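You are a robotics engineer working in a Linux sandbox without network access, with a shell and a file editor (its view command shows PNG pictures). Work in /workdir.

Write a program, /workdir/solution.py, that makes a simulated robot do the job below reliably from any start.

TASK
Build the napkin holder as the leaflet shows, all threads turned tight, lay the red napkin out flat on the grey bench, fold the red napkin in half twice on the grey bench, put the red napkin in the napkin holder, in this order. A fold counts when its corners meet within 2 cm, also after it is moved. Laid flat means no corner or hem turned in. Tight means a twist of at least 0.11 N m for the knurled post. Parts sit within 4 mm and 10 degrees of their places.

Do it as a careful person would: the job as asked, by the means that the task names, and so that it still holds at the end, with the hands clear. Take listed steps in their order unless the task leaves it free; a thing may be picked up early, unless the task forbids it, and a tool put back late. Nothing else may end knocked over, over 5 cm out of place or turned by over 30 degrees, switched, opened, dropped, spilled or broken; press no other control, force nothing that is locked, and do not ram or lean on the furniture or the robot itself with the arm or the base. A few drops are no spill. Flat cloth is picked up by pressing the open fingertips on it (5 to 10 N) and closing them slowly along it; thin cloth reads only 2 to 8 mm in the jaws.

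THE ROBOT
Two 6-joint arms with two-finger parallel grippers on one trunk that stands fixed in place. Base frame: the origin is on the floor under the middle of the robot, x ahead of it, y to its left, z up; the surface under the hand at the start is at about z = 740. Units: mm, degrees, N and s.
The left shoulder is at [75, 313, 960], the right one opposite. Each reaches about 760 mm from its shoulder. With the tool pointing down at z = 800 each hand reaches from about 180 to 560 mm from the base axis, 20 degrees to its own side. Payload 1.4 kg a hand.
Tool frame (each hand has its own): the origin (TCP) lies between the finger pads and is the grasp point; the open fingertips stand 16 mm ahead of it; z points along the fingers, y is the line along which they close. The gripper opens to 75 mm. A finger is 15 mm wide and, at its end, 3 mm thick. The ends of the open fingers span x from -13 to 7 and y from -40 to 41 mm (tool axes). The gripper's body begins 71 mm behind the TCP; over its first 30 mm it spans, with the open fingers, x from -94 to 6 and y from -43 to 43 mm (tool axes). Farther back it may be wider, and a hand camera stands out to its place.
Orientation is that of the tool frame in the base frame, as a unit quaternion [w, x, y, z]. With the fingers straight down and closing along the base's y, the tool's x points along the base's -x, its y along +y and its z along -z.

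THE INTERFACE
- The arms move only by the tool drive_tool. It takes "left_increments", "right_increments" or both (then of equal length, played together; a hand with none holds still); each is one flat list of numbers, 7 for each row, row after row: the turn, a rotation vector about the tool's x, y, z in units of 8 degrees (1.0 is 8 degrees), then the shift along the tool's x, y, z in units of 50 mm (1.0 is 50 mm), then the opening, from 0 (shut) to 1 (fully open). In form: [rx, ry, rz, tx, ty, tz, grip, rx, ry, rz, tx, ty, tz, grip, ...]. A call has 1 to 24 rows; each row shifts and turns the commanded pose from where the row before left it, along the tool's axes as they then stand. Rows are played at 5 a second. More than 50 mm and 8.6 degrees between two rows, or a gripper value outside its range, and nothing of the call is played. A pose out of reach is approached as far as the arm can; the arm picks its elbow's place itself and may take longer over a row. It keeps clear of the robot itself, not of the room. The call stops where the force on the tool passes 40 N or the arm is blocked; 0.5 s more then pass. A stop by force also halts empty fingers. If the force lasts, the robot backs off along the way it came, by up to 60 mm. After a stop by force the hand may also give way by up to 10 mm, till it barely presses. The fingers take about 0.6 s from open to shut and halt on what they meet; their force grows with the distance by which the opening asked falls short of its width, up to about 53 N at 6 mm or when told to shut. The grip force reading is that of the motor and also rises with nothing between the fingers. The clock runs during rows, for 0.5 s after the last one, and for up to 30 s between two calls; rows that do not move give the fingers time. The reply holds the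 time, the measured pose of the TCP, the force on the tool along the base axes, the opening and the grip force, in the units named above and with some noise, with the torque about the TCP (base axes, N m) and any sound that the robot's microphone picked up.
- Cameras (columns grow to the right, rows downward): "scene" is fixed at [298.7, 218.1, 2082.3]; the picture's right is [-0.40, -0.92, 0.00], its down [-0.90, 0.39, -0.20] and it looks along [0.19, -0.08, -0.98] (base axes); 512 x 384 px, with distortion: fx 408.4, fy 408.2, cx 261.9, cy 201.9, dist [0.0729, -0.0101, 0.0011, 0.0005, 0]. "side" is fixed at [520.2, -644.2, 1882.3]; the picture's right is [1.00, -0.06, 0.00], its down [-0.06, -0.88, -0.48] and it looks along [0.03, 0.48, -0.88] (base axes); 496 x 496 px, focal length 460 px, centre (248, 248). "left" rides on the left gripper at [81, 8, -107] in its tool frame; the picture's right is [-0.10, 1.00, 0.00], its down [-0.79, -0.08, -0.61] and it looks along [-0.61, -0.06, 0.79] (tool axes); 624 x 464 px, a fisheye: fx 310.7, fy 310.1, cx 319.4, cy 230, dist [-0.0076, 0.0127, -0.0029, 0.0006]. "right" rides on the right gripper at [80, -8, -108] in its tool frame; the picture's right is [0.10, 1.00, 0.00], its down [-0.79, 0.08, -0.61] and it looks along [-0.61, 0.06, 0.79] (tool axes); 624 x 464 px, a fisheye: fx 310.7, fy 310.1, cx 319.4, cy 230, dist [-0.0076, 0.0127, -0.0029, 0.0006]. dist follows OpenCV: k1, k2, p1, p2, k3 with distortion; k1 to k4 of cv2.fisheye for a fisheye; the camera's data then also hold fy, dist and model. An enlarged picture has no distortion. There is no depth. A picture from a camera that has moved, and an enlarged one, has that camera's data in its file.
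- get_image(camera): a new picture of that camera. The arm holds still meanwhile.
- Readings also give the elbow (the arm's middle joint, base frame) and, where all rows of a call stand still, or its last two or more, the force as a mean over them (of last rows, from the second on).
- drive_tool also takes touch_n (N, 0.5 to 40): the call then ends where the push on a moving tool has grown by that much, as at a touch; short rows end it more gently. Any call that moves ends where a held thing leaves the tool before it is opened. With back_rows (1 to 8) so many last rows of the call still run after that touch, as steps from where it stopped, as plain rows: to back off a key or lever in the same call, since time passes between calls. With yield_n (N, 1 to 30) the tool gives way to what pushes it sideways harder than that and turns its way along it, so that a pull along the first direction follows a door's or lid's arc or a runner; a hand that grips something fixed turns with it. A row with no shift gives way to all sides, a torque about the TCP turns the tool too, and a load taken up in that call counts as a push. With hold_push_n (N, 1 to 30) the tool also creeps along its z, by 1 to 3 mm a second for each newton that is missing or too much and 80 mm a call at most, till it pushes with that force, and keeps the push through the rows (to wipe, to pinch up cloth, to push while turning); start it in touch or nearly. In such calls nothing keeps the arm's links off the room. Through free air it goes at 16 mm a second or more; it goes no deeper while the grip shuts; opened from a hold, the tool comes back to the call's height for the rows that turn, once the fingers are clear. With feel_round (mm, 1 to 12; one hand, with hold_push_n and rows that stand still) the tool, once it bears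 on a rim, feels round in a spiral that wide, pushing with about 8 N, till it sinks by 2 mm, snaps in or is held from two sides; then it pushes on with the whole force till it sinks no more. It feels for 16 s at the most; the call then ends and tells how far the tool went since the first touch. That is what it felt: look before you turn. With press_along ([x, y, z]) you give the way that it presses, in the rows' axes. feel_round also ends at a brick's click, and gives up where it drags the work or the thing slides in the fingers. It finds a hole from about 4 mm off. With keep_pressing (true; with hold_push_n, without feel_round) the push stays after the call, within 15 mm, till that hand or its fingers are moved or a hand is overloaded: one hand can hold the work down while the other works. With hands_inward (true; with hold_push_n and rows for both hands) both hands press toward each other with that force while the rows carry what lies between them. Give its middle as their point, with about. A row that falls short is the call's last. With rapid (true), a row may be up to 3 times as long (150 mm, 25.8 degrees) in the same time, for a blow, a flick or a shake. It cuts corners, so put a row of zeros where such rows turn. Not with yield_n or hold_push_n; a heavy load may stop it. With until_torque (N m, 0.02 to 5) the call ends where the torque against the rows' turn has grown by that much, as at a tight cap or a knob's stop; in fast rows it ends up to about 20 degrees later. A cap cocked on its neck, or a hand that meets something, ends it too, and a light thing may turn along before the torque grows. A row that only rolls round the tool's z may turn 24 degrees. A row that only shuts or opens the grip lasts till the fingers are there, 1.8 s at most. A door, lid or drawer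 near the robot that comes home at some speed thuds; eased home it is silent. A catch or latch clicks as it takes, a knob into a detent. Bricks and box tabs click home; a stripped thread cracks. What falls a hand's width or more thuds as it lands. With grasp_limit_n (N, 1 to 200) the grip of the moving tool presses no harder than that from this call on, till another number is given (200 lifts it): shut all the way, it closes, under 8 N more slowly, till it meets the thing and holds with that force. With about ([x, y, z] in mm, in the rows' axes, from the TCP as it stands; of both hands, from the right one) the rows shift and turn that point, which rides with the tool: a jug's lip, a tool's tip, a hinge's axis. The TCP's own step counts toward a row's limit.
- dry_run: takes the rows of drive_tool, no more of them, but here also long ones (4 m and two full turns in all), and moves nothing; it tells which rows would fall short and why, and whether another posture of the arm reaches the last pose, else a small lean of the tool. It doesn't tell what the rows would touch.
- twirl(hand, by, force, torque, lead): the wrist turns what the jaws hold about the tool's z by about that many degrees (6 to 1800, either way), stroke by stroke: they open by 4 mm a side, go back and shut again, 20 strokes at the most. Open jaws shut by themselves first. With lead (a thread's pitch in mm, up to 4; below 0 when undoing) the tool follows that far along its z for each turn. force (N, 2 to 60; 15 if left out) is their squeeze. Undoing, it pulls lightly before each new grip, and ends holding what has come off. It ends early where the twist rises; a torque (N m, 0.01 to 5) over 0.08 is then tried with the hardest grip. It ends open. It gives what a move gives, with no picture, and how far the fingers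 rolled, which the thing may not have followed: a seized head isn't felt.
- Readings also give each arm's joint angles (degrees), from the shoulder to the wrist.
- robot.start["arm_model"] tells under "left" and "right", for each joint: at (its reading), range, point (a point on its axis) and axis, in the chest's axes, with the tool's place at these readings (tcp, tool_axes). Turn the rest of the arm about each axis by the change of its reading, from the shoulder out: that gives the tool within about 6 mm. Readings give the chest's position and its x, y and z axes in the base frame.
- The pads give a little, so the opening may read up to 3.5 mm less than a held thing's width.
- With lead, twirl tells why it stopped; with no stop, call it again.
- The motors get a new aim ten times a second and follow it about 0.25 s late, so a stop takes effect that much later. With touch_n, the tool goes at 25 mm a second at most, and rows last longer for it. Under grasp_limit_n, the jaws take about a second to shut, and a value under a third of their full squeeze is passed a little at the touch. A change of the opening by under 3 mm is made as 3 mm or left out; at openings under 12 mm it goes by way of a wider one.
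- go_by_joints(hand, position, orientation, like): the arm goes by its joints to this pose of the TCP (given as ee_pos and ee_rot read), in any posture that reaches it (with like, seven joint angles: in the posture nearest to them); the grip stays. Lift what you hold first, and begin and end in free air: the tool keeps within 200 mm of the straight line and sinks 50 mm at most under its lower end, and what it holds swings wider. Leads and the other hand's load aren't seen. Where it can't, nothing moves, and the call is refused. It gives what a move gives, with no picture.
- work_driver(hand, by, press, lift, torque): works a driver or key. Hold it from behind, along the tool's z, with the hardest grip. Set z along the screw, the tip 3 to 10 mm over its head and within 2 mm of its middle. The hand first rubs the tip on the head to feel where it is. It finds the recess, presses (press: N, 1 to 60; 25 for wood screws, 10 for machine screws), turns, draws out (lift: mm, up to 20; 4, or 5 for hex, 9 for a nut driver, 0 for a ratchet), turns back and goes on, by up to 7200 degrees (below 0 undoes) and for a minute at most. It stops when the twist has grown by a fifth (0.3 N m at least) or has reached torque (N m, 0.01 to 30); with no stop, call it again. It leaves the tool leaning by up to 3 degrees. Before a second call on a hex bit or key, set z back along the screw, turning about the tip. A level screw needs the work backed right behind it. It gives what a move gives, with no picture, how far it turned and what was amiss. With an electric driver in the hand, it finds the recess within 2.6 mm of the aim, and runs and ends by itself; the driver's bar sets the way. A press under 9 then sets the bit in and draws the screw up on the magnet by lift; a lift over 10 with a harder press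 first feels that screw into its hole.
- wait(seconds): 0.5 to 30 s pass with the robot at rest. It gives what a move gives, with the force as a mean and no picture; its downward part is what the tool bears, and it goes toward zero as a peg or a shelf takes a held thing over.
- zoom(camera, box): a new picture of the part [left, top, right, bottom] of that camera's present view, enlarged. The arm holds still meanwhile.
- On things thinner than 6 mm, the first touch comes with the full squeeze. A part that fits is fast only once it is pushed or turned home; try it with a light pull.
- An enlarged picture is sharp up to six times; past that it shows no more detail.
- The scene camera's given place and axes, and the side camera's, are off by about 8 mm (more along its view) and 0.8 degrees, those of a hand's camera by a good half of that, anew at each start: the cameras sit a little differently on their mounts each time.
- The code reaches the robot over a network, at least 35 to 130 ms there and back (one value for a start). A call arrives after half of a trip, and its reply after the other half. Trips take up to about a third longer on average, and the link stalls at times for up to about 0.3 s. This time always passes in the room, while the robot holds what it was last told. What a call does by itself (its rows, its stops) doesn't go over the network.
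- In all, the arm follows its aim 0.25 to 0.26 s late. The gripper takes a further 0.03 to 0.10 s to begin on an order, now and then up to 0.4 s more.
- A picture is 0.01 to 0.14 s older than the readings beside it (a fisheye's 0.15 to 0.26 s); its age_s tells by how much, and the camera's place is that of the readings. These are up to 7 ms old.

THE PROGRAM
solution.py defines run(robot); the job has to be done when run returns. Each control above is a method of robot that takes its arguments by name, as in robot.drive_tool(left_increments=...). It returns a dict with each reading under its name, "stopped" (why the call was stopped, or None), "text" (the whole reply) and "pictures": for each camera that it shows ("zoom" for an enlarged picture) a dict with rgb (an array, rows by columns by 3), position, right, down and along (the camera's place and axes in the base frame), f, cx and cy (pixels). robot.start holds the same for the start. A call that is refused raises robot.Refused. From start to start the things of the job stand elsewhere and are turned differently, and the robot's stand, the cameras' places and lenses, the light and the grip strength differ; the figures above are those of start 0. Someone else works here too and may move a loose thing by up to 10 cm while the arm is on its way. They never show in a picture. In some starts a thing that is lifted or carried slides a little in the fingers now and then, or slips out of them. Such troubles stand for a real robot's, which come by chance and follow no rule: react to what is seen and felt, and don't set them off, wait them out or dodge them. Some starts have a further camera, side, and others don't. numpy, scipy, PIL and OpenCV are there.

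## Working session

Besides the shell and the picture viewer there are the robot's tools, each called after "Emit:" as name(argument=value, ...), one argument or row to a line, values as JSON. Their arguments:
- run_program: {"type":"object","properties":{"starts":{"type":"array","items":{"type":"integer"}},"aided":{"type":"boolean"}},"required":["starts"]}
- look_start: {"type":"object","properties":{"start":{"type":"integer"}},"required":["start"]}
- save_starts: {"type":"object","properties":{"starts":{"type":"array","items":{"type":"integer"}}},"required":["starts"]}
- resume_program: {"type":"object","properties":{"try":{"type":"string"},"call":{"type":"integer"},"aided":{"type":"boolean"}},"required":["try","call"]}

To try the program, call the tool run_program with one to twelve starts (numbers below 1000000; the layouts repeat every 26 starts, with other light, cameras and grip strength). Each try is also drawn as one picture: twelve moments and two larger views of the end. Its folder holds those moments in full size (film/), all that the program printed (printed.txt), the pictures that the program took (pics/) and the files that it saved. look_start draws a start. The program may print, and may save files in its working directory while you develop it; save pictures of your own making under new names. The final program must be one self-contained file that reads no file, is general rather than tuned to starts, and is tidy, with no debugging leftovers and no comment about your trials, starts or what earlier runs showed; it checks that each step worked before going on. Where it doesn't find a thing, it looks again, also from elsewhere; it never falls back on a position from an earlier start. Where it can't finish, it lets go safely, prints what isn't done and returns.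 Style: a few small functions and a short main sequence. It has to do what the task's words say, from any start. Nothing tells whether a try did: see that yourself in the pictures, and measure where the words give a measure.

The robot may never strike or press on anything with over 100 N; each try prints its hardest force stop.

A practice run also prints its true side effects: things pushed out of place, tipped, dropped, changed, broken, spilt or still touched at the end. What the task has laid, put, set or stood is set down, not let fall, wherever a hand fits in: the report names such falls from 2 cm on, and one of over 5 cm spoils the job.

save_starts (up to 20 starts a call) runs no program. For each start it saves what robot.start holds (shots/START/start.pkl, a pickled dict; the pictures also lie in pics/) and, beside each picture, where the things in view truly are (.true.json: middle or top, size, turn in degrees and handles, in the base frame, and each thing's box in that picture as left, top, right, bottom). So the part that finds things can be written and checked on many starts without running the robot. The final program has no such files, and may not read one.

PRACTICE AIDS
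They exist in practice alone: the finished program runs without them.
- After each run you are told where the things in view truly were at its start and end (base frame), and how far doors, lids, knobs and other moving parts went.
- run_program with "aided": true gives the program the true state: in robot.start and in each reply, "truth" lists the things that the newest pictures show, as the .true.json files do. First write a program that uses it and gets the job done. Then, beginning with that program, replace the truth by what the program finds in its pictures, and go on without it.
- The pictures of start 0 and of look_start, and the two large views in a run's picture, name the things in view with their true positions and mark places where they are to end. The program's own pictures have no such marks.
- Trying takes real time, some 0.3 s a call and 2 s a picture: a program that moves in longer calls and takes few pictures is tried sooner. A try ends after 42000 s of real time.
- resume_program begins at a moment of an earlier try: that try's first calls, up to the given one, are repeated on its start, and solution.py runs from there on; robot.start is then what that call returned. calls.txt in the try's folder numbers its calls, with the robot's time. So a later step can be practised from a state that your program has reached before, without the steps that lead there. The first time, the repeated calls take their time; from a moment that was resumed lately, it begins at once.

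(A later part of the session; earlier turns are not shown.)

```bash
cd /workdir; cat tests/t10.py tests/t11.py tests/t12.py tests/cloth_common.py; cat dev/devtail.py; cat st.sh
```

```text
def state(room, frame, fresh=True):
    if fresh: room.rig.robot.get_image(camera='scene')
    tc = tcs(room); p = carry(inv(frame), tc)
    return f'{pair_gaps(tc)[1]:3d} {pair_gaps(tc)[-1]:3d} x' + ' '.join('%4.0f' % v for v in p[:, 0]) + ' y' + ' '.join('%4.0f' % v for v in p[:, 1]) + ' z' + ' '.join('%3.0f' % v for v in p[:, 2])
def watch_hang(d): pass
def watch_pinch(rig, name): pass
def watch_down(d): pass
def brims(c, opened):
    opened, middle, half = c.side(opened)
    return [round(float(wave_shift(c.margin(middle + half * opened + s * square_to(opened), opened) * np.exp(-2j * np.pi * 37.5 / 50))), 1) for s in (-150, -100, -50, 0, 50, 100, 150)]
def go(room, c, d, name):
    tag[0] = name; require(d.grips, 'no grips ' + name); say(name, state(room, d.start, False), round(d.cost))
    d.play(c); c = look(room, name); say(' laid', state(room, getattr(d, 'end', d.start), False)); return c
def check_first_fold(*a): pass
def rescoop(room, c, inward, opened):
    pinches = crease_pinches(c, inward, opened)
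    middle = free_place(room, (NAPKIN / 2, NAPKIN / 2 + 40), heading(room.bench[:, 0]), (400, 10))
    return Scoop(room, [[p] for p in pinches], -pinches[0].closing, middle @ shift(-72), STOW_PULL).plan()
def rest(room, c, opened):
    s = plan_turn(room, c, opened); s.play(c); c = look(room, 't'); opened = s.turned(opened); say(' brims', brims(c, opened))
    d = plan_second_fold(room, c, opened); c = go(room, c, d, 'f2')
    if pair_gaps(c.tc)[-1] < 30: go(room, c, rescoop(room, c, d.end[:2, 0], d.turned(opened)), 's')
def chain(room, c):
    d = plan_first_fold(room, c); c = go(room, c, d, 'f1'); opened = d.end[:2, 0]; say(' brims', brims(c, opened))
    c = go(room, c, plan_tweak(room, c, opened), 'w'); say(' brims', brims(c, opened))
    rest(room, c, opened)
@guard
def run(robot):
    room, _ = restore(robot, f'090_start{start_no()}', {3: 73, 2: 71}[start_no()]); relink(room)
    for h in room.rig.hands: h.squeeze = 0
    chain(room, look(room, 'flat'))
def tweak(room, c, opened, along, inset, opening, tilt, press, lift, back):
    rig = room.rig; opened, middle, half = c.side(opened)
    pinch = Pinch(c.edge(middle - half * opened + along * square_to(opened), -opened) + inset * opened, opened, opening=opening, press=press)
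    d = min((Tweak(room, pinch).plan(hand) for hand in rig.hands), key=lambda t: t.cost)
    d.approach(c, {h: opening for h in d.grips}); (hand, path), = d.paths(0, 1).items()
    tool = moved(path[0] @ pose(FINGERTIPS) @ turn(X, tilt * np.sign(path[0][:2, 1] @ opened)) @ pose(-FINGERTIPS), 4 * Z)
    sweep(rig, {hand: [tool]}, 20); hand.settle(tool, 1.3, 3)
    press_and_close(rig, {hand: pinch}); w = [hand.width]; rest = hand.aim; way = np.r_[opened, 0]
    if lift:
        hand.go(moved(rest, lift * Z), 15); w.append(hand.width)
        keep(rig.zoom(rig.overview(), box(*zip(c.outline.min(0) - 30, c.outline.max(0) + 30), (CLOTH_Z,))), 'up')
    hand.go(moved(rest, 5 * Z - back * way), 15)
    rig.drive({hand: [(moved(rest, z * Z - (back + o / 2) * way), o) for o, z in ((12, 5), (24, 5), (24, 5), (24, 25), (24, 55))]})
    return w
VARS = [(0, 28, 36, -2, 9, 0, 4), (0, 14, 44, 0, 9, 0, 4), (0, 110, 36, 0, 9, 40, 4), (0, 65, 36, 0, 9, 30, 4)]
@guard
def run(robot):
    room, _ = restore(robot, *{3: ('144_start3', 110), 2: ('145_start2', 108)}[start_no()]); relink(room)
    c = look(room, 'f1'); opened = X[:2]
    v = VARS[run_no() - 147]
    w = tweak(room, c, opened, *v); c = look(room, 'w'); say(v, w, brims(c, opened), pair_gaps(c.tc)[:2])
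@guard
def run(robot):
    room, _ = restore(robot, *{3: ('144_start3', 127), 2: ('148_start2', 122)}[start_no()]); relink(room)
    rest(room, look(room, 'w'), X[:2])
def loose_blocks(room):
    """dev: unassembled parts as obstacles, from the truth"""
    out = []
    for t in room.rig.robot.truth:
        if 'centre' in t and t['name'] in ('wire rail', 'name plate', 'knurled post'):
            half = {'wire rail': (5, 85, 72), 'name plate': (40, 5, 50), 'knurled post': (22, 22, 30)}[t['name']]
            out.append(Block(flat_pose(*(np.array(t['centre']) + room.off)[:2], t['yaw']), half))
    return out
def unbuilt(robot):
    room = surveyed(robot); park(room, *room.rig.hands); find_clutter(room); room.heap = []
    room.clutter += loose_blocks(room)
    return room
_zoom = Rig.zoom
def _zoom2(s, *a, **k):
    s.last_zoom = _zoom(s, *a, **k); return s.last_zoom
Rig.zoom = _zoom2
def look(room, name):
    c = find_napkin(room); z = room.rig.last_zoom
    z.truth = things(room.rig, 'red napkin'); z.grey = room.grey; z.off = room.off; keep(z, name); c.view = z; c.name = name
    c.open = z.truth[0]['lies_open'] if z.truth else -1; c.tc = np.array(z.truth[0]['own_corners']) + room.off if z.truth else np.zeros((4, 3))
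    checkpoint(room, name); clock(room, f'{name} open {c.open} share {c.share:.2f}')
    return c
def mark(c, d):
    p = [g[1].place for g in d.grips.values()]; c.view.marks = [(p[0], p[-1])] + [(g[1].place - 19 * g[1].closing, g[1].place + 19 * g[1].closing) for g in d.grips.values()]; keep(c.view, c.name)
    print('   plan', round(d.cost), [(h.name, at(t[0])[:2].round().tolist(), round(heading(t[0][:3, 0])), [round(float(np.degrees(np.arccos(np.clip(-p[2, 2], -1, 1))))) for p in t[[0, 6, -1]]]) for h, t in {h: d.tools(h, *g, d.span)[0] for h, g in d.grips.items()}.items()], at(d.end).round())
def gaps(tc): return [round(float(norm(tc[a] - tc[b]))) for a, b in itertools.combinations(range(4), 2)]
def relink(room):
    for p in room.parts: p.kind = {'post': POST, 'rail': RAIL}.get(p.kind.name, PLATE); p.balls = p.kind.balls
tag = ['']
def snap(room, name, cams):
    for cam in cams:
        if cam == 'side' and cam not in room.rig.robot.start['pictures'] and not getattr(room, 'side', True): continue
        try: v = room.rig.picture(cam) if cam == 'side' else getattr(room.rig, cam).picture()
        except Exception: continue
        v.truth = things(room.rig, 'red napkin'); v.off = room.off; v.hands = [(h.pose, h.width) for h in room.rig.hands]; keep(v, f'{tag[0]}_{name}_{cam}')
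def offs(d, tc):
    """corners in the frame of the drape's end, rounded"""
    return carry(inv(d.end), tc).round().astype(int).tolist() if len(tc) else None
def tcs(room):
    t = things(room.rig, 'red napkin'); return np.array(t[0]['own_corners']) + room.off if t else np.zeros((0, 3))
def watch_hang(d):
    if tag[0][:1] in 'fs': snap(d.room, 'hang', ['side']); print('   hang', offs(d, tcs(d.room)))
def watch_down(d):
    if tag[0][:1] in 'fs': snap(d.room, 'down', ['side']); print('   down', offs(d, tcs(d.room)))
def pair_gaps(tc): return sorted(gaps(tc))
def folds(room, c, story):
    room.mishaps = 0; tag[0] = 'f1'
    d = plan_fold(room, c); mark(c, d); d.play(c)
    c = look(room, 'f1'); story.append(f'f1 {pair_gaps(c.tc)[:2]} {c.rectangle()[1].round()}'); print('   laid', offs(d, c.tc))
    return fold2(room, c, story)
def fold2(room, c, story):
    s = plan_turn(room, c); s.play(c)
    c = look(room, 't'); story.append(f't {pair_gaps(c.tc)[:2]}'); tag[0] = 'f2'
    d = plan_fold(room, c, s.opened); mark(c, d); d.width -= 4; d.play(c)
    c = look(room, 'f2'); story.append(f'f2 {pair_gaps(c.tc)[-1]} {c.rectangle()[1].round()}'); print('   laid', offs(d, c.tc))
    return c
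def stow_test(room, c, story, k, opened, into=None):
    tag[0] = f's{k}'; held = unit(c.tc.mean(0)[:2] - c.centre) * (1 if opened else -1)
    d = plan_stow(room, c, held, flat_pose(390, 0, 0, CLOTH_Z) if into is None else into); mark(c, d); d.play(c)
    c = look(room, f's{k}'); story.append(f'{"O" if opened else "C"} {pair_gaps(c.tc)[-1]} {c.rectangle()[1].round()}'); print('   laid', offs(d, c.tc))
    return c
def run_no(): return int(_os.getcwd().split('/')[-1].split('_')[0])


import pickle as _pk, time as _tm
np.set_printoptions(precision=1, suppress=True, linewidth=170)
class _Log:
    """dev wrapper: records every call"""
    def __init__(s, robot):
        s._r = robot; s.start = robot.start; s.Refused = robot.Refused; s.n = 0; s.last = robot.start; s.truth = robot.start.get('truth', [])
        s.f = open('calls.pkl', 'wb'); _pk.dump(('start', {}, robot.start), s.f); s.t0 = _tm.time()
    def __getattr__(s, name):
        def call(**k):
            r = getattr(s._r, name)(**k); s.n += 1; s.last = r
            if 'truth' in r: s.truth = r['truth']
            _pk.dump((name, k, r), s.f); s.f.flush()
            if r.get('stopped'): print('   [%d stopped] %s' % (s.n, r['stopped'][:150]))
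            for key in r:
                if 'sound' in key or 'heard' in key: print('   [%d %s] %s' % (s.n, key, r[key]))
            return r
        return call
def things(rig, name):
    return [t for t in rig.robot.truth if t['name'] == name]
class _P(_pk.Pickler):
    def persistent_id(s, o):
        if isinstance(o, _Log): return 'robot'
        if isinstance(o, type) and globals().get(o.__name__) is o: return 'G:' + o.__name__
    def reducer_override(s, o):
        if globals().get(type(o).__name__) is type(o) and not isinstance(o, (_Log, tuple)):
            d = dict(o.__dict__)
            if isinstance(o, View): d['tones'] = {}
            return (object.__new__, (type(o),), d)
        return NotImplemented
def checkpoint(room, name, extra=None):
    n = room.rig.robot.n
    with open(f'ck_{n}.pkl', 'wb') as f: _P(f).dump((room, extra, n))
    print(f'[checkpoint {name}: call {n}]')
def restore(robot, run, n):
    class U(_pk.Unpickler):
        def persistent_load(s, i): return robot if i == 'robot' else globals()[i[2:]]
    room, extra, robot.n = U(open(f'/workdir/runs/{run}/ck_{n}.pkl', 'rb')).load()
    return room, extra
def keep(view, name):
    cv2.imwrite(name + '.png', view.rgb[..., ::-1])
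    d = {k: v for k, v in view.__dict__.items() if k not in ('tones', 'hand')}; d['hand'] = view.hand.name if view.hand else None
    _pk.dump(d, open(name + '.pk', 'wb'))
import os as _os
def start_no(): return int(_os.getcwd().split('start')[-1].split('_')[0])
def surveyed(robot):
    """dev: survey with cache per start number"""
    path = f'/workdir/cache/{start_no()}.pkl'
    room = Room(robot); rig = room.rig
    if _os.path.exists(path):
        d = _pk.load(open(path, 'rb'))
        room.bench, room.holder, room.board, rig.scene_pose = d['room']
        for h in rig.hands: h.offsets, h.base, h.mount = d[h.name]
        for h in rig.hands: h.follow(h.arc(rest_pose(h)) + [rest_pose(h)])
    else:
        survey(room)
        _pk.dump({'room': (room.bench, room.holder, room.board, rig.scene_pose), **{h.name: (h.offsets, h.base, h.mount) for h in rig.hands}}, open(path, 'wb'))
    robot.get_image(camera='scene')
    t = [t for t in robot.truth if t['name'] == 'napkin holder' and 'centre' in t]
    b = [t for t in robot.truth if t['name'] == 'rail board']
    room.off = np.zeros(3)
    if t: room.off[:2] = (at(room.holder) - t[0]['centre'])[:2] if not b else ((at(room.holder) - t[0]['centre'] + at(room.board) - b[0]['centre']) / 2)[:2]
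    return room
def true_corners(room):
    room.rig.robot.get_image(camera='scene')
    n = things(room.rig, 'red napkin')[0]
    return np.array(n['own_corners']) + room.off, n['lies_open']
def see(room, name=None, low=(180, -330), high=(760, 400)):
    rig = room.rig; v = rig.overview()
    if not hasattr(room, 'grey'):
        P = Plan(v, 740, (0, -900), (1000, 600), 10.0); room.grey = np.median(P.logs[P.seen & within(P.points, room.bench, BENCH_SIZE / 2)], 0)
    z = rig.zoom(v, box((low[0], high[0]), (low[1], high[1]), (740,)))
    z.truth = [t for t in rig.robot.truth if t['name'] == 'red napkin']; z.grey = room.grey; z.off = room.off
    if name: keep(z, name)
    return Cloth(room, z)
def clock(room, what):
    print(f'{what}: sim {room.rig.reply["time"]:.0f} real {_tm.time() - room.rig.robot.t0:.0f} call {room.rig.robot.n}')
import traceback as _tb, builtins as _bi
_logf = open('log.txt', 'w')
def print(*a, **k):
    _bi.print(*a, file=_logf, flush=True)
def say(*a):
    print(*a); _bi.print(*a)
def guard(f):
    def run(robot):
        try: f(_Log(robot))
        except Exception as e:
            print(_tb.format_exc()); say('EXC', repr(e)[:150], [f'{x.name}:{x.lineno}' for x in _tb.extract_tb(e.__traceback__)[-4:]])
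    return run
_tn = [0]
def trace(sights, name):
    sights = sights if isinstance(sights, list) else [sights]
    for v in {id(s.view): s.view for s in sights}.values():
        im = v.rgb.copy()
        for s in sights:
            if s.view is not v: continue
            for u in v.pixels(s.contour(4.0)[0]): cv2.circle(im, tuple(int(a * 16) for a in u), 14, (255, 0, 255), -1, cv2.LINE_AA, 4)
            if len(s.rays):
                for u, o in zip(v.pixels(s.rays), np.abs(s.misses()) < 2.5 * s.noise): cv2.circle(im, tuple(int(a * 16) for a in u), 14, (0, 255, 0) if o else (255, 0, 0), -1, cv2.LINE_AA, 4)
        cv2.putText(im, f'{_tn[0]} {name}', (4, v.size[1] - 8), 0, 0.7, (255, 255, 0), 2)
        cv2.imwrite(f't{_tn[0]:03d}.jpg', im[..., ::-1]); print(f'   t{_tn[0]} {name}'); _tn[0] += 1
def truth_of(room, part):
    name = {'post': 'knurled post', 'rail': 'wire rail'}.get(part.kind.name, part.kind.name)
    c = [t for t in things(room.rig, name) if 'centre' in t]
    if not c: return 'no truth'
    t = min(c, key=lambda t: norm(t['centre'] - part.middle))
    return f"err {part.middle - t['centre'] - getattr(room, 'off', 0)} tilt {np.degrees(np.arccos(part.pose[2, 2])):.0f}/{t['tilt']}"
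def truth_at(room, part, seat):
    name = {'post': 'knurled post', 'rail': 'wire rail'}.get(part.kind.name, part.kind.name)
    c = [t for t in things(room.rig, name) if 'centre' in t]; H = [t for t in things(room.rig, 'napkin holder') if 'centre' in t]
    if not c or not H: return 'no truth'
    t = min(c, key=lambda t: norm(t['centre'] - part.middle)); H = flat_pose(*H[0]['centre'][:2], H[0]['yaw'])
    S = min(H @ part.seat @ part.kind.turns, key=lambda s: apart(s, seat)[1])
    return f"E {carry(inv(seat), part.middle) - carry(inv(S), t['centre'])} tilt {np.degrees(np.arccos((inv(seat) @ part.pose)[2, 2])):.0f}/{t['tilt']}"
#!/bin/sh
cd /workdir/runs; date +%H:%M; for d in $1_start*; do echo "${d#*start}: $(cat $d/story.txt 2>/dev/null)"; done
```

```bash
cd /workdir; ./st.sh 141; cat dev/util.py | head -80; cat dev/pick.py
```

```text
11:27
26: drag BUILT15 1:23 r 2:36 r 3:40 r 4:46 r 5:78 H 6:92 s 7:96 s 8:97 r 9:80 r 10:74 r 11:65 r 12:68 H 13:97 FLAT 14:97 LAP 15:(22,26) T 16:(24,30) F2 17:(8,11) no [check_second_fold] 18:(8,11) r 19:32 r 20:33 r 21:30 r 22:31 r 23:56 r 24:56 r 25:66 r 26:73 r 27:72 H 28:99 s 29:98 s 30:99 H 31:97 s 32:99 s 33:100 H 34:99 s 35:99 s 36:99 r 37:75 r 38:75 H STOPPED END | 94min
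27: [a post is nowhere to be seen] [a post is nowhere to be seen] drag [the left hand missed a post] [the left hand is blocked] [the left hand is blocked] [the left hand is blocked] [the left hand is blocked] [the left hand is blocked] [the left hand is blocked] [the left hand is blocked] [the left hand is blocked] [the left hand is blocked] [the left hand is blocked] [the left hand is blocked] END | 14min
28: drag [a post slipped out of the le] [a rail does not snap in] BUILT19 1:26 r 2:74 H 3:97 FLAT 4:97 LAP 5:(18,24) T 6:(23,27) F2 7:28 no [check_second_fold] 8:28 r 9:22 r 10:37 H 11:75 s 12:74 s 13:78 r 14:28 r 15:29 r 16:29 r 17:24 r 18:34 r 19:32 r 20:56 r 21:31 r 22:31 r 23:37 r 24:29 r 25:43 r 26:63 H 27:86 s 28:83 s 29:86 r 30:65 r 31:60 r STOPPED END | 91min
29: drag [a rail has shifted in the ri] [a rail does not come up as i] [the left hand missed a rail] BUILT18 1:24 r 2:70 H 3:92 s 4:95 s 5:96 H 6:92 s 7:94 s 8:93 r 9:75 H 10:96 s 11:99 FLAT 12:99 LAP 13:(6,21) no T 14:(10,22) no F2 15:24 no [check_second_fold] 16:24 r 17:21 r 18:20 r 19:33 H 20:37 r 21:67 H 22:88 s 23:90 s 24:92 r 25:80 H 26:78 s 27:83 s 28:86 H 29:73 s 30:77 s 31:81 r 32:59 H 33:88 s 34:94 s 35:94 H 36:92 s 37:93 s 38:96 r 39:75 r 40:72 r 41:74 H 42:93 s 43:93 s 44:94 r 45:69 r STOPPED END | 93min
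30: drag BUILT14 1:27 r 2:48 r 3:66 H 4:86 s 5:84 s 6:89 H 7:89 s 8:86 s 9:88 H 10:88 s 11:87 s 12:89 r 13:73 H 14:92 s 15:92 s 16:92 H 17:90 s 18:91 s 19:92 r 20:78 H 21:84 s 22:82 s 23:97 FLAT 24:97 LAP 25:(7,13) no T 26:(9,16) no F2 27:<52> [check_second_fold] 28:<52> r 29:(9,9) r 30:23 r 31:21 r 32:26 r 33:32 r 34:20 r 35:32 r 36:38 r 37:58 r 38:39 r 39:50 r 40:68 r 41:68 r STOPPED END | 93min
31: drag BUILT14 1:26 r 2:80 r 3:48 r 4:45 r 5:76 H 6:93 s 7:94 s 8:94 H 9:94 s 10:95 s 11:98 FLAT 12:98 LAP 13:(21,35) [check_first_fold] 14:(21,35) H 15:96 FLAT 16:96 LAP 17:(28,42) [check_first_fold] 18:(28,42) H 19:96 s 20:98 FLAT 21:98 LAP 22:(26,40) [check_first_fold] 23:(26,40) H 24:49 r 25:80 r 26:56 r 27:68 r 28:76 r 29:48 r 30:53 r 31:63 H 32:99 FLAT 33:99 LAP 34:(25,26) T 35:(26,29) F2 [a pinch did not take] 36:(33,37) [check_first_fold] 37:(33,37) r 38:43 r 39:64 r 40:76 r [a pinch did not take] STOPPED END | 94min
32: drag [a rail slipped out of the le] [a name plate does not go int] [a name plate does not go int] [a name plate does not go int] [the right hand does not see ] BUILT25 1:27 r 2:73 H 3:86 s 4:85 s 5:94 r 6:74 r 7:82 r 8:81 H 9:87 s 10:91 s 11:99 r 12:74 r 13:75 H 14:88 s 15:100 FLAT 16:100 LAP 17:(18,26) T 18:(18,38) [check_first_fold] 19:(18,38) r 20:75 r 21:75 H 22:84 s 23:96 s 24:97 r 25:75 r 26:76 H 27:95 FLAT 28:95 LAP 29:(2,38) [check_first_fold] 30:(2,38) r 31:45 r 32:48 r 33:52 r 34:44 r 35:74 H 36:96 s 37:97 s 38:97 FLAT 39:97 LAP 40:(1,29) T 41:(1,28) F2 42:(16,31) no [check_second_fold] 43:(16,31) r STOPPED END | 92min
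33: drag [a rail has shifted in the ri] [a rail does not snap in] BUILT21 1:26 r 2:63 H 3:90 s 4:96 s 5:97 r 6:68 r 7:55 r 8:67 H 9:91 s 10:92 s 11:91 r 12:74 H 13:87 s 14:92 s 15:95 r [a pinch did not take] 16:99 H 17:90 s 18:98 s 19:98 r 20:70 H 21:98 FLAT 22:98 LAP 23:(24,26) T 24:(24,27) F2 25:(2,12) no [check_second_fold] 26:(2,12) r 27:24 r 28:21 r 29:35 r 30:27 r 31:30 r 32:52 H 33:82 s 34:87 s 35:87 r 36:65 H 37:85 s 38:91 s 39:93 r 40:75 r 41:75 H 42:94 s 43:99 FLAT 44:99 LAP [the hands cannot reach the n] 45:99 LAP [the hands cannot reach the n] 46:99 LAP [the hands cannot reach the n] 47:99 LAP [the hands cannot reach the n] 48:99 LAP [the hands cannot reach the n] 49:99 FLAT 50:99 LAP [the hands cannot reach the n] 51:99 LAP [the hands cannot reach the n] 52:99 LAP [the hands cannot reach the n] 53:99 LAP [the hands cannot reach the n] 54:99 LAP [the hands cannot reach the n] 55:99 FLAT 56:99 LAP [the hands cannot reach the n] 57:99 LAP [the hands cannot reach the n] 58:99 LAP [the hands cannot reach the n] 59:99 LAP [the hands cannot reach the n] STOPPED END | 90min
35: BUILT13 1:30 r 2:24 r 3:24 r 4:27 r 5:52 r 6:82 H 7:96 s 8:97 s 9:97 r 10:77 H 11:95 s 12:96 FLAT 13:96 LAP 14:53 [check_first_fold] 15:53 H 16:50 r 17:81 H 18:98 s 19:98 s 20:98 H 21:96 FLAT 22:96 LAP 23:(15,24) T 24:(24,24) F2 25:(7,28) no [check_second_fold] 26:(7,28) r 27:34 H 28:84 s 29:86 s 30:85 r 31:52 r 32:47 r 33:71 H 34:95 s 35:95 s 36:95 H 37:98 FLAT 38:98 LAP 39:(9,21) no T 40:(13,23) F2 41:(24,33) no [check_second_fold] 42:(24,33) r 43:20 r 44:25 r 45:24 r STOPPED END | 92min
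37: drag BUILT13 1:27 r 2:61 H 3:97 FLAT 4:97 LAP 5:(7,20) no T 6:45 [check_first_fold] 7:45 H 8:52 r 9:68 H 10:97 FLAT 11:97 LAP 12:(19,20) no T 13:(29,31) [check_first_fold] 14:(29,31) r 15:42 r 16:38 r 17:75 r 18:70 r 19:80 r 20:76 H 21:97 s 22:98 s 23:99 r 24:82 r 25:67 r 26:77 r 27:79 r 28:70 r 29:66 r 30:77 r 31:76 r 32:63 H 33:94 s 34:97 FLAT 35:97 LAP 36:47 no [check_first_fold] 37:47 r 38:37 r 39:35 r 40:72 H 41:94 s 42:99 s 43:100 H 44:96 s 45:97 s 46:99 FLAT 47:99 LAP 48:46 no [check_first_fold] 49:46 r STOPPED END | 97min
39: drag [the left hand missed a post] [the left hand missed a post] [the left hand missed a post] BUILT16 1:28 r 2:59 r 3:85 r 4:79 r 5:79 H 6:98 FLAT 7:98 LAP 8:(24,27) T 9:(26,27) F2 10:(5,40) no [check_second_fold] 11:(5,40) r 12:19 r 13:18 r 14:37 r 15:53 r 16:59 r 17:68 r 18:76 H 19:97 s 20:99 s 21:98 H 22:93 s 23:98 s 24:98 H 25:97 FLAT 26:97 LAP 27:(15,26) T 28:(24,26) F2 29:(10,33) no [check_second_fold] 30:(10,33) r 31:17 r 32:37 r 33:56 r 34:70 r 35:73 r 36:75 r 37:74 r 38:76 r 39:74 r STOPPED END | 93min
42: drag BUILT14 1:32 r 2:34 r 3:36 r 4:22 r 5:24 r 6:28 r 7:28 r 8:24 r 9:25 r 10:63 H 11:96 s 12:96 FLAT 13:96 LAP 14:(20,26) T 15:(21,27) F2 16:31 no [check_second_fold] 17:31 r 18:20 r 19:23 r 20:23 r 21:23 r 22:26 r 23:65 r 24:73 H 25:94 s 26:98 s 27:99 H 28:91 s 29:91 s 30:95 r 31:74 r 32:75 H 33:89 s 34:91 s 35:94 r 36:73 r 37:74 H 38:92 s 39:92 s STOPPED END | 90min
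import json,pickle,sys
sys.path.insert(0,'/workdir/dev')
from lib import *
from PIL import Image
from mont import mont
np.set_printoptions(precision=2,suppress=True,linewidth=170)
def loadpic(path):
    d=json.load(open(path.replace('.png','.json'))); d['rgb']=np.array(Image.open(path).convert('RGB')); return View(d)
def calls(run):
    f=open(f'/workdir/runs/{run}/calls.pkl','rb'); out=[]
    while True:
        try: out.append(pickle.load(f))
        except EOFError: return out
def save(p,rgb): Image.fromarray(rgb).save(p)
def shot(i): return pickle.load(open(f'/workdir/shots/{i}/start.pkl','rb'))
def truth(i): return json.load(open(f'/workdir/shots/{i}/pics/000_scene.true.json'))['things']
def readpose(r,h):
    w,x,y,z=r[h+'_ee_rot']; return pose(r[h+'_ee_pos'],Rotation.from_quat([x,y,z,w]).as_matrix())
def draw(sights,scale=1,crop=False):
    v=sights[0].view; im=cv2.resize(v.rgb,None,fx=scale,fy=scale,interpolation=cv2.INTER_CUBIC); U=[]
    for s in sights:
        p=s.contour(4.0)[0]; U.append(v.pixels(p))
        for u in v.pixels(p): cv2.circle(im,tuple(int(a*16) for a in (u+.5)*scale-.5),12,(255,0,255),-1,cv2.LINE_AA,4)
        if hasattr(s,'rays'):
            ok=np.abs(s.misses())<2.5*s.noise
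            for u,o in zip(v.pixels(s.rays),ok): cv2.circle(im,tuple(int(a*16) for a in (u+.5)*scale-.5),12,(0,255,0) if o else (255,0,0),-1,cv2.LINE_AA,4)
    if crop and len(np.concatenate(U)):
        U=np.concatenate(U)*scale; a=np.maximum(U.min(0)-25,0).astype(int); b=(U.max(0)+25).astype(int); im=im[a[1]:b[1],a[0]:b[0]]
    return im
def handviews(run):
    """(hand, view, last reading) for each hand picture"""
    out=[];last=None
    for n,a,r in calls(run):
        if 'left_ee_pos' in r: last=r
        if n=='get_image' and a['camera'] in('left','right'): out.append((a['camera'],View(r['pictures'][a['camera']]),last))
    return out
def sildist(solids,T,rays):
    d=[(rays@s.placed(T).outline()[2].T).max(1) for s in solids if s.look]
    return np.min(d,0)
def refine_shape(P,sigma,groups,iters=3):
    """groups: list of (unknowns,[(sight,shapefn)]); joint GN with Schur complement"""
    P0=P.copy();P=P.copy()
    for it in range(iters):
        A=np.diag(1/sigma**2);b=(P-P0)/sigma**2;keep=[];allr=[]
        for us,ss in groups:
            def f(P): return np.concatenate([sildist(fn(P),s.relation(),s.rays)*s.view.focal[0]/s.noise for s,fn in ss])
            r=f(P);allr.append(r);w=1/(1+(r/2)**2)**2
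            Jp=np.array([(f(P+0.02*e)-r)/0.02 for e in np.eye(len(P))]);Ju=[]
            for u in us:
                for k in range(6):
                    u.step[k]+=.005;Ju.append((f(P)-r)/.005);u.step[k]-=.005
            Ju=np.array(Ju);st=np.concatenate([u.step for u in us])
            C=np.linalg.inv((Ju*w)@Ju.T+np.eye(len(st)));B=(Jp*w)@Ju.T;g=(Ju*w)@r+st
            A+=(Jp*w)@Jp.T-B@C@B.T;b+=(Jp*w)@r-B@C@g;keep.append((us,C,B,g))
        dP=-np.linalg.solve(A,b);P+=dP
        for us,C,B,g in keep:
            for u,d in zip(us,(-C@(g+B.T@dP)).reshape(-1,6)): u.step+=d
        print('med',np.median(np.abs(np.concatenate(allr))),P)
    return P
def kept(run,name):
    v=object.__new__(View); v.__dict__=pickle.load(open(f'/workdir/runs/{run}/{name}.pk','rb')); v.tones={}; return v
def loadck(run,n):
    import lib
    class U(pickle.Unpickler):
        def persistent_load(s,i): return None if i=='robot' else getattr(lib,i[2:])
    return U(open(f'/workdir/runs/{run}/ck_{n}.pkl','rb')).load()[:2]
def drawcloth(c,extra=(),scale=1.0,pad=40):
    im=c.plan.rgb.copy(); P=lambda p: tuple(int(round(v)) for v in c.plan.cells(p)[::-1])
    for p in c.outline[::3]: im[P(p)[::-1]]=(255,255,0)
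    for t in c.tips():
        p,d,a=t[:3]; cv2.line(im,P(p),P(p+20*d),(0,0,255),1); cv2.putText(im,'%d'%a,P(p-18*d),0,.4,(0,0,0),1)
    for i,p in enumerate(extra): cv2.circle(im,P(p),4,(0,255,0),1); cv2.putText(im,str(i),P(p),0,.45,(0,255,255),1)
    u=c.plan.cells(c.outline); a=np.maximum(u.min(0)-pad,0).astype(int); b=(u.max(0)+pad).astype(int)
    return cv2.resize(im[a[0]:b[0],a[1]:b[1]],None,fx=scale,fy=scale,interpolation=cv2.INTER_CUBIC)
def ck(run,n):
    room=loadck(run,n)[0]
    for p in room.parts: p.kind={'post':POST,'rail':RAIL}.get(p.kind.name,PLATE)
    return room
# pick.py RUN cols size start/name[:label] ...  -> a.png (name@ = plan view)
import sys,os
from vc import *
run,cols,size=sys.argv[1],int(sys.argv[2]),int(sys.argv[3])
tiles=[]
for it in sys.argv[4:]:
    it,_,lab=it.partition(':'); s,n=it.split('/'); r=f'{run}_start{s}'; tile=np.zeros((size,size,3),np.uint8)
    if os.path.exists(f'/workdir/runs/{r}/{n.rstrip("@")}.png'):
        if n.endswith('@'):
            c=cl(r,n[:-1]); im=drawcloth(c,c.tc,1,28); n+=' %.2f'%c.open
        else: im=np.array(Image.open(f'/workdir/runs/{r}/{n}.png').convert('RGB'))
        k=size/max(*im.shape[:2],430*('@' in n)); im=cv2.resize(im,None,fx=k,fy=k,interpolation=cv2.INTER_AREA)[:size,:size]; tile[:im.shape[0],:im.shape[1]]=im
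        cv2.putText(tile,f'{s} {n} {lab}',(2,size-5),0,.45,(255,255,0),1)
    tiles.append(tile)
while len(tiles)%cols: tiles.append(np.zeros((size,size,3),np.uint8))
save('/workdir/a.png',np.vstack([np.hstack(tiles[i:i+cols]) for i in range(0,len(tiles),cols)]))
```

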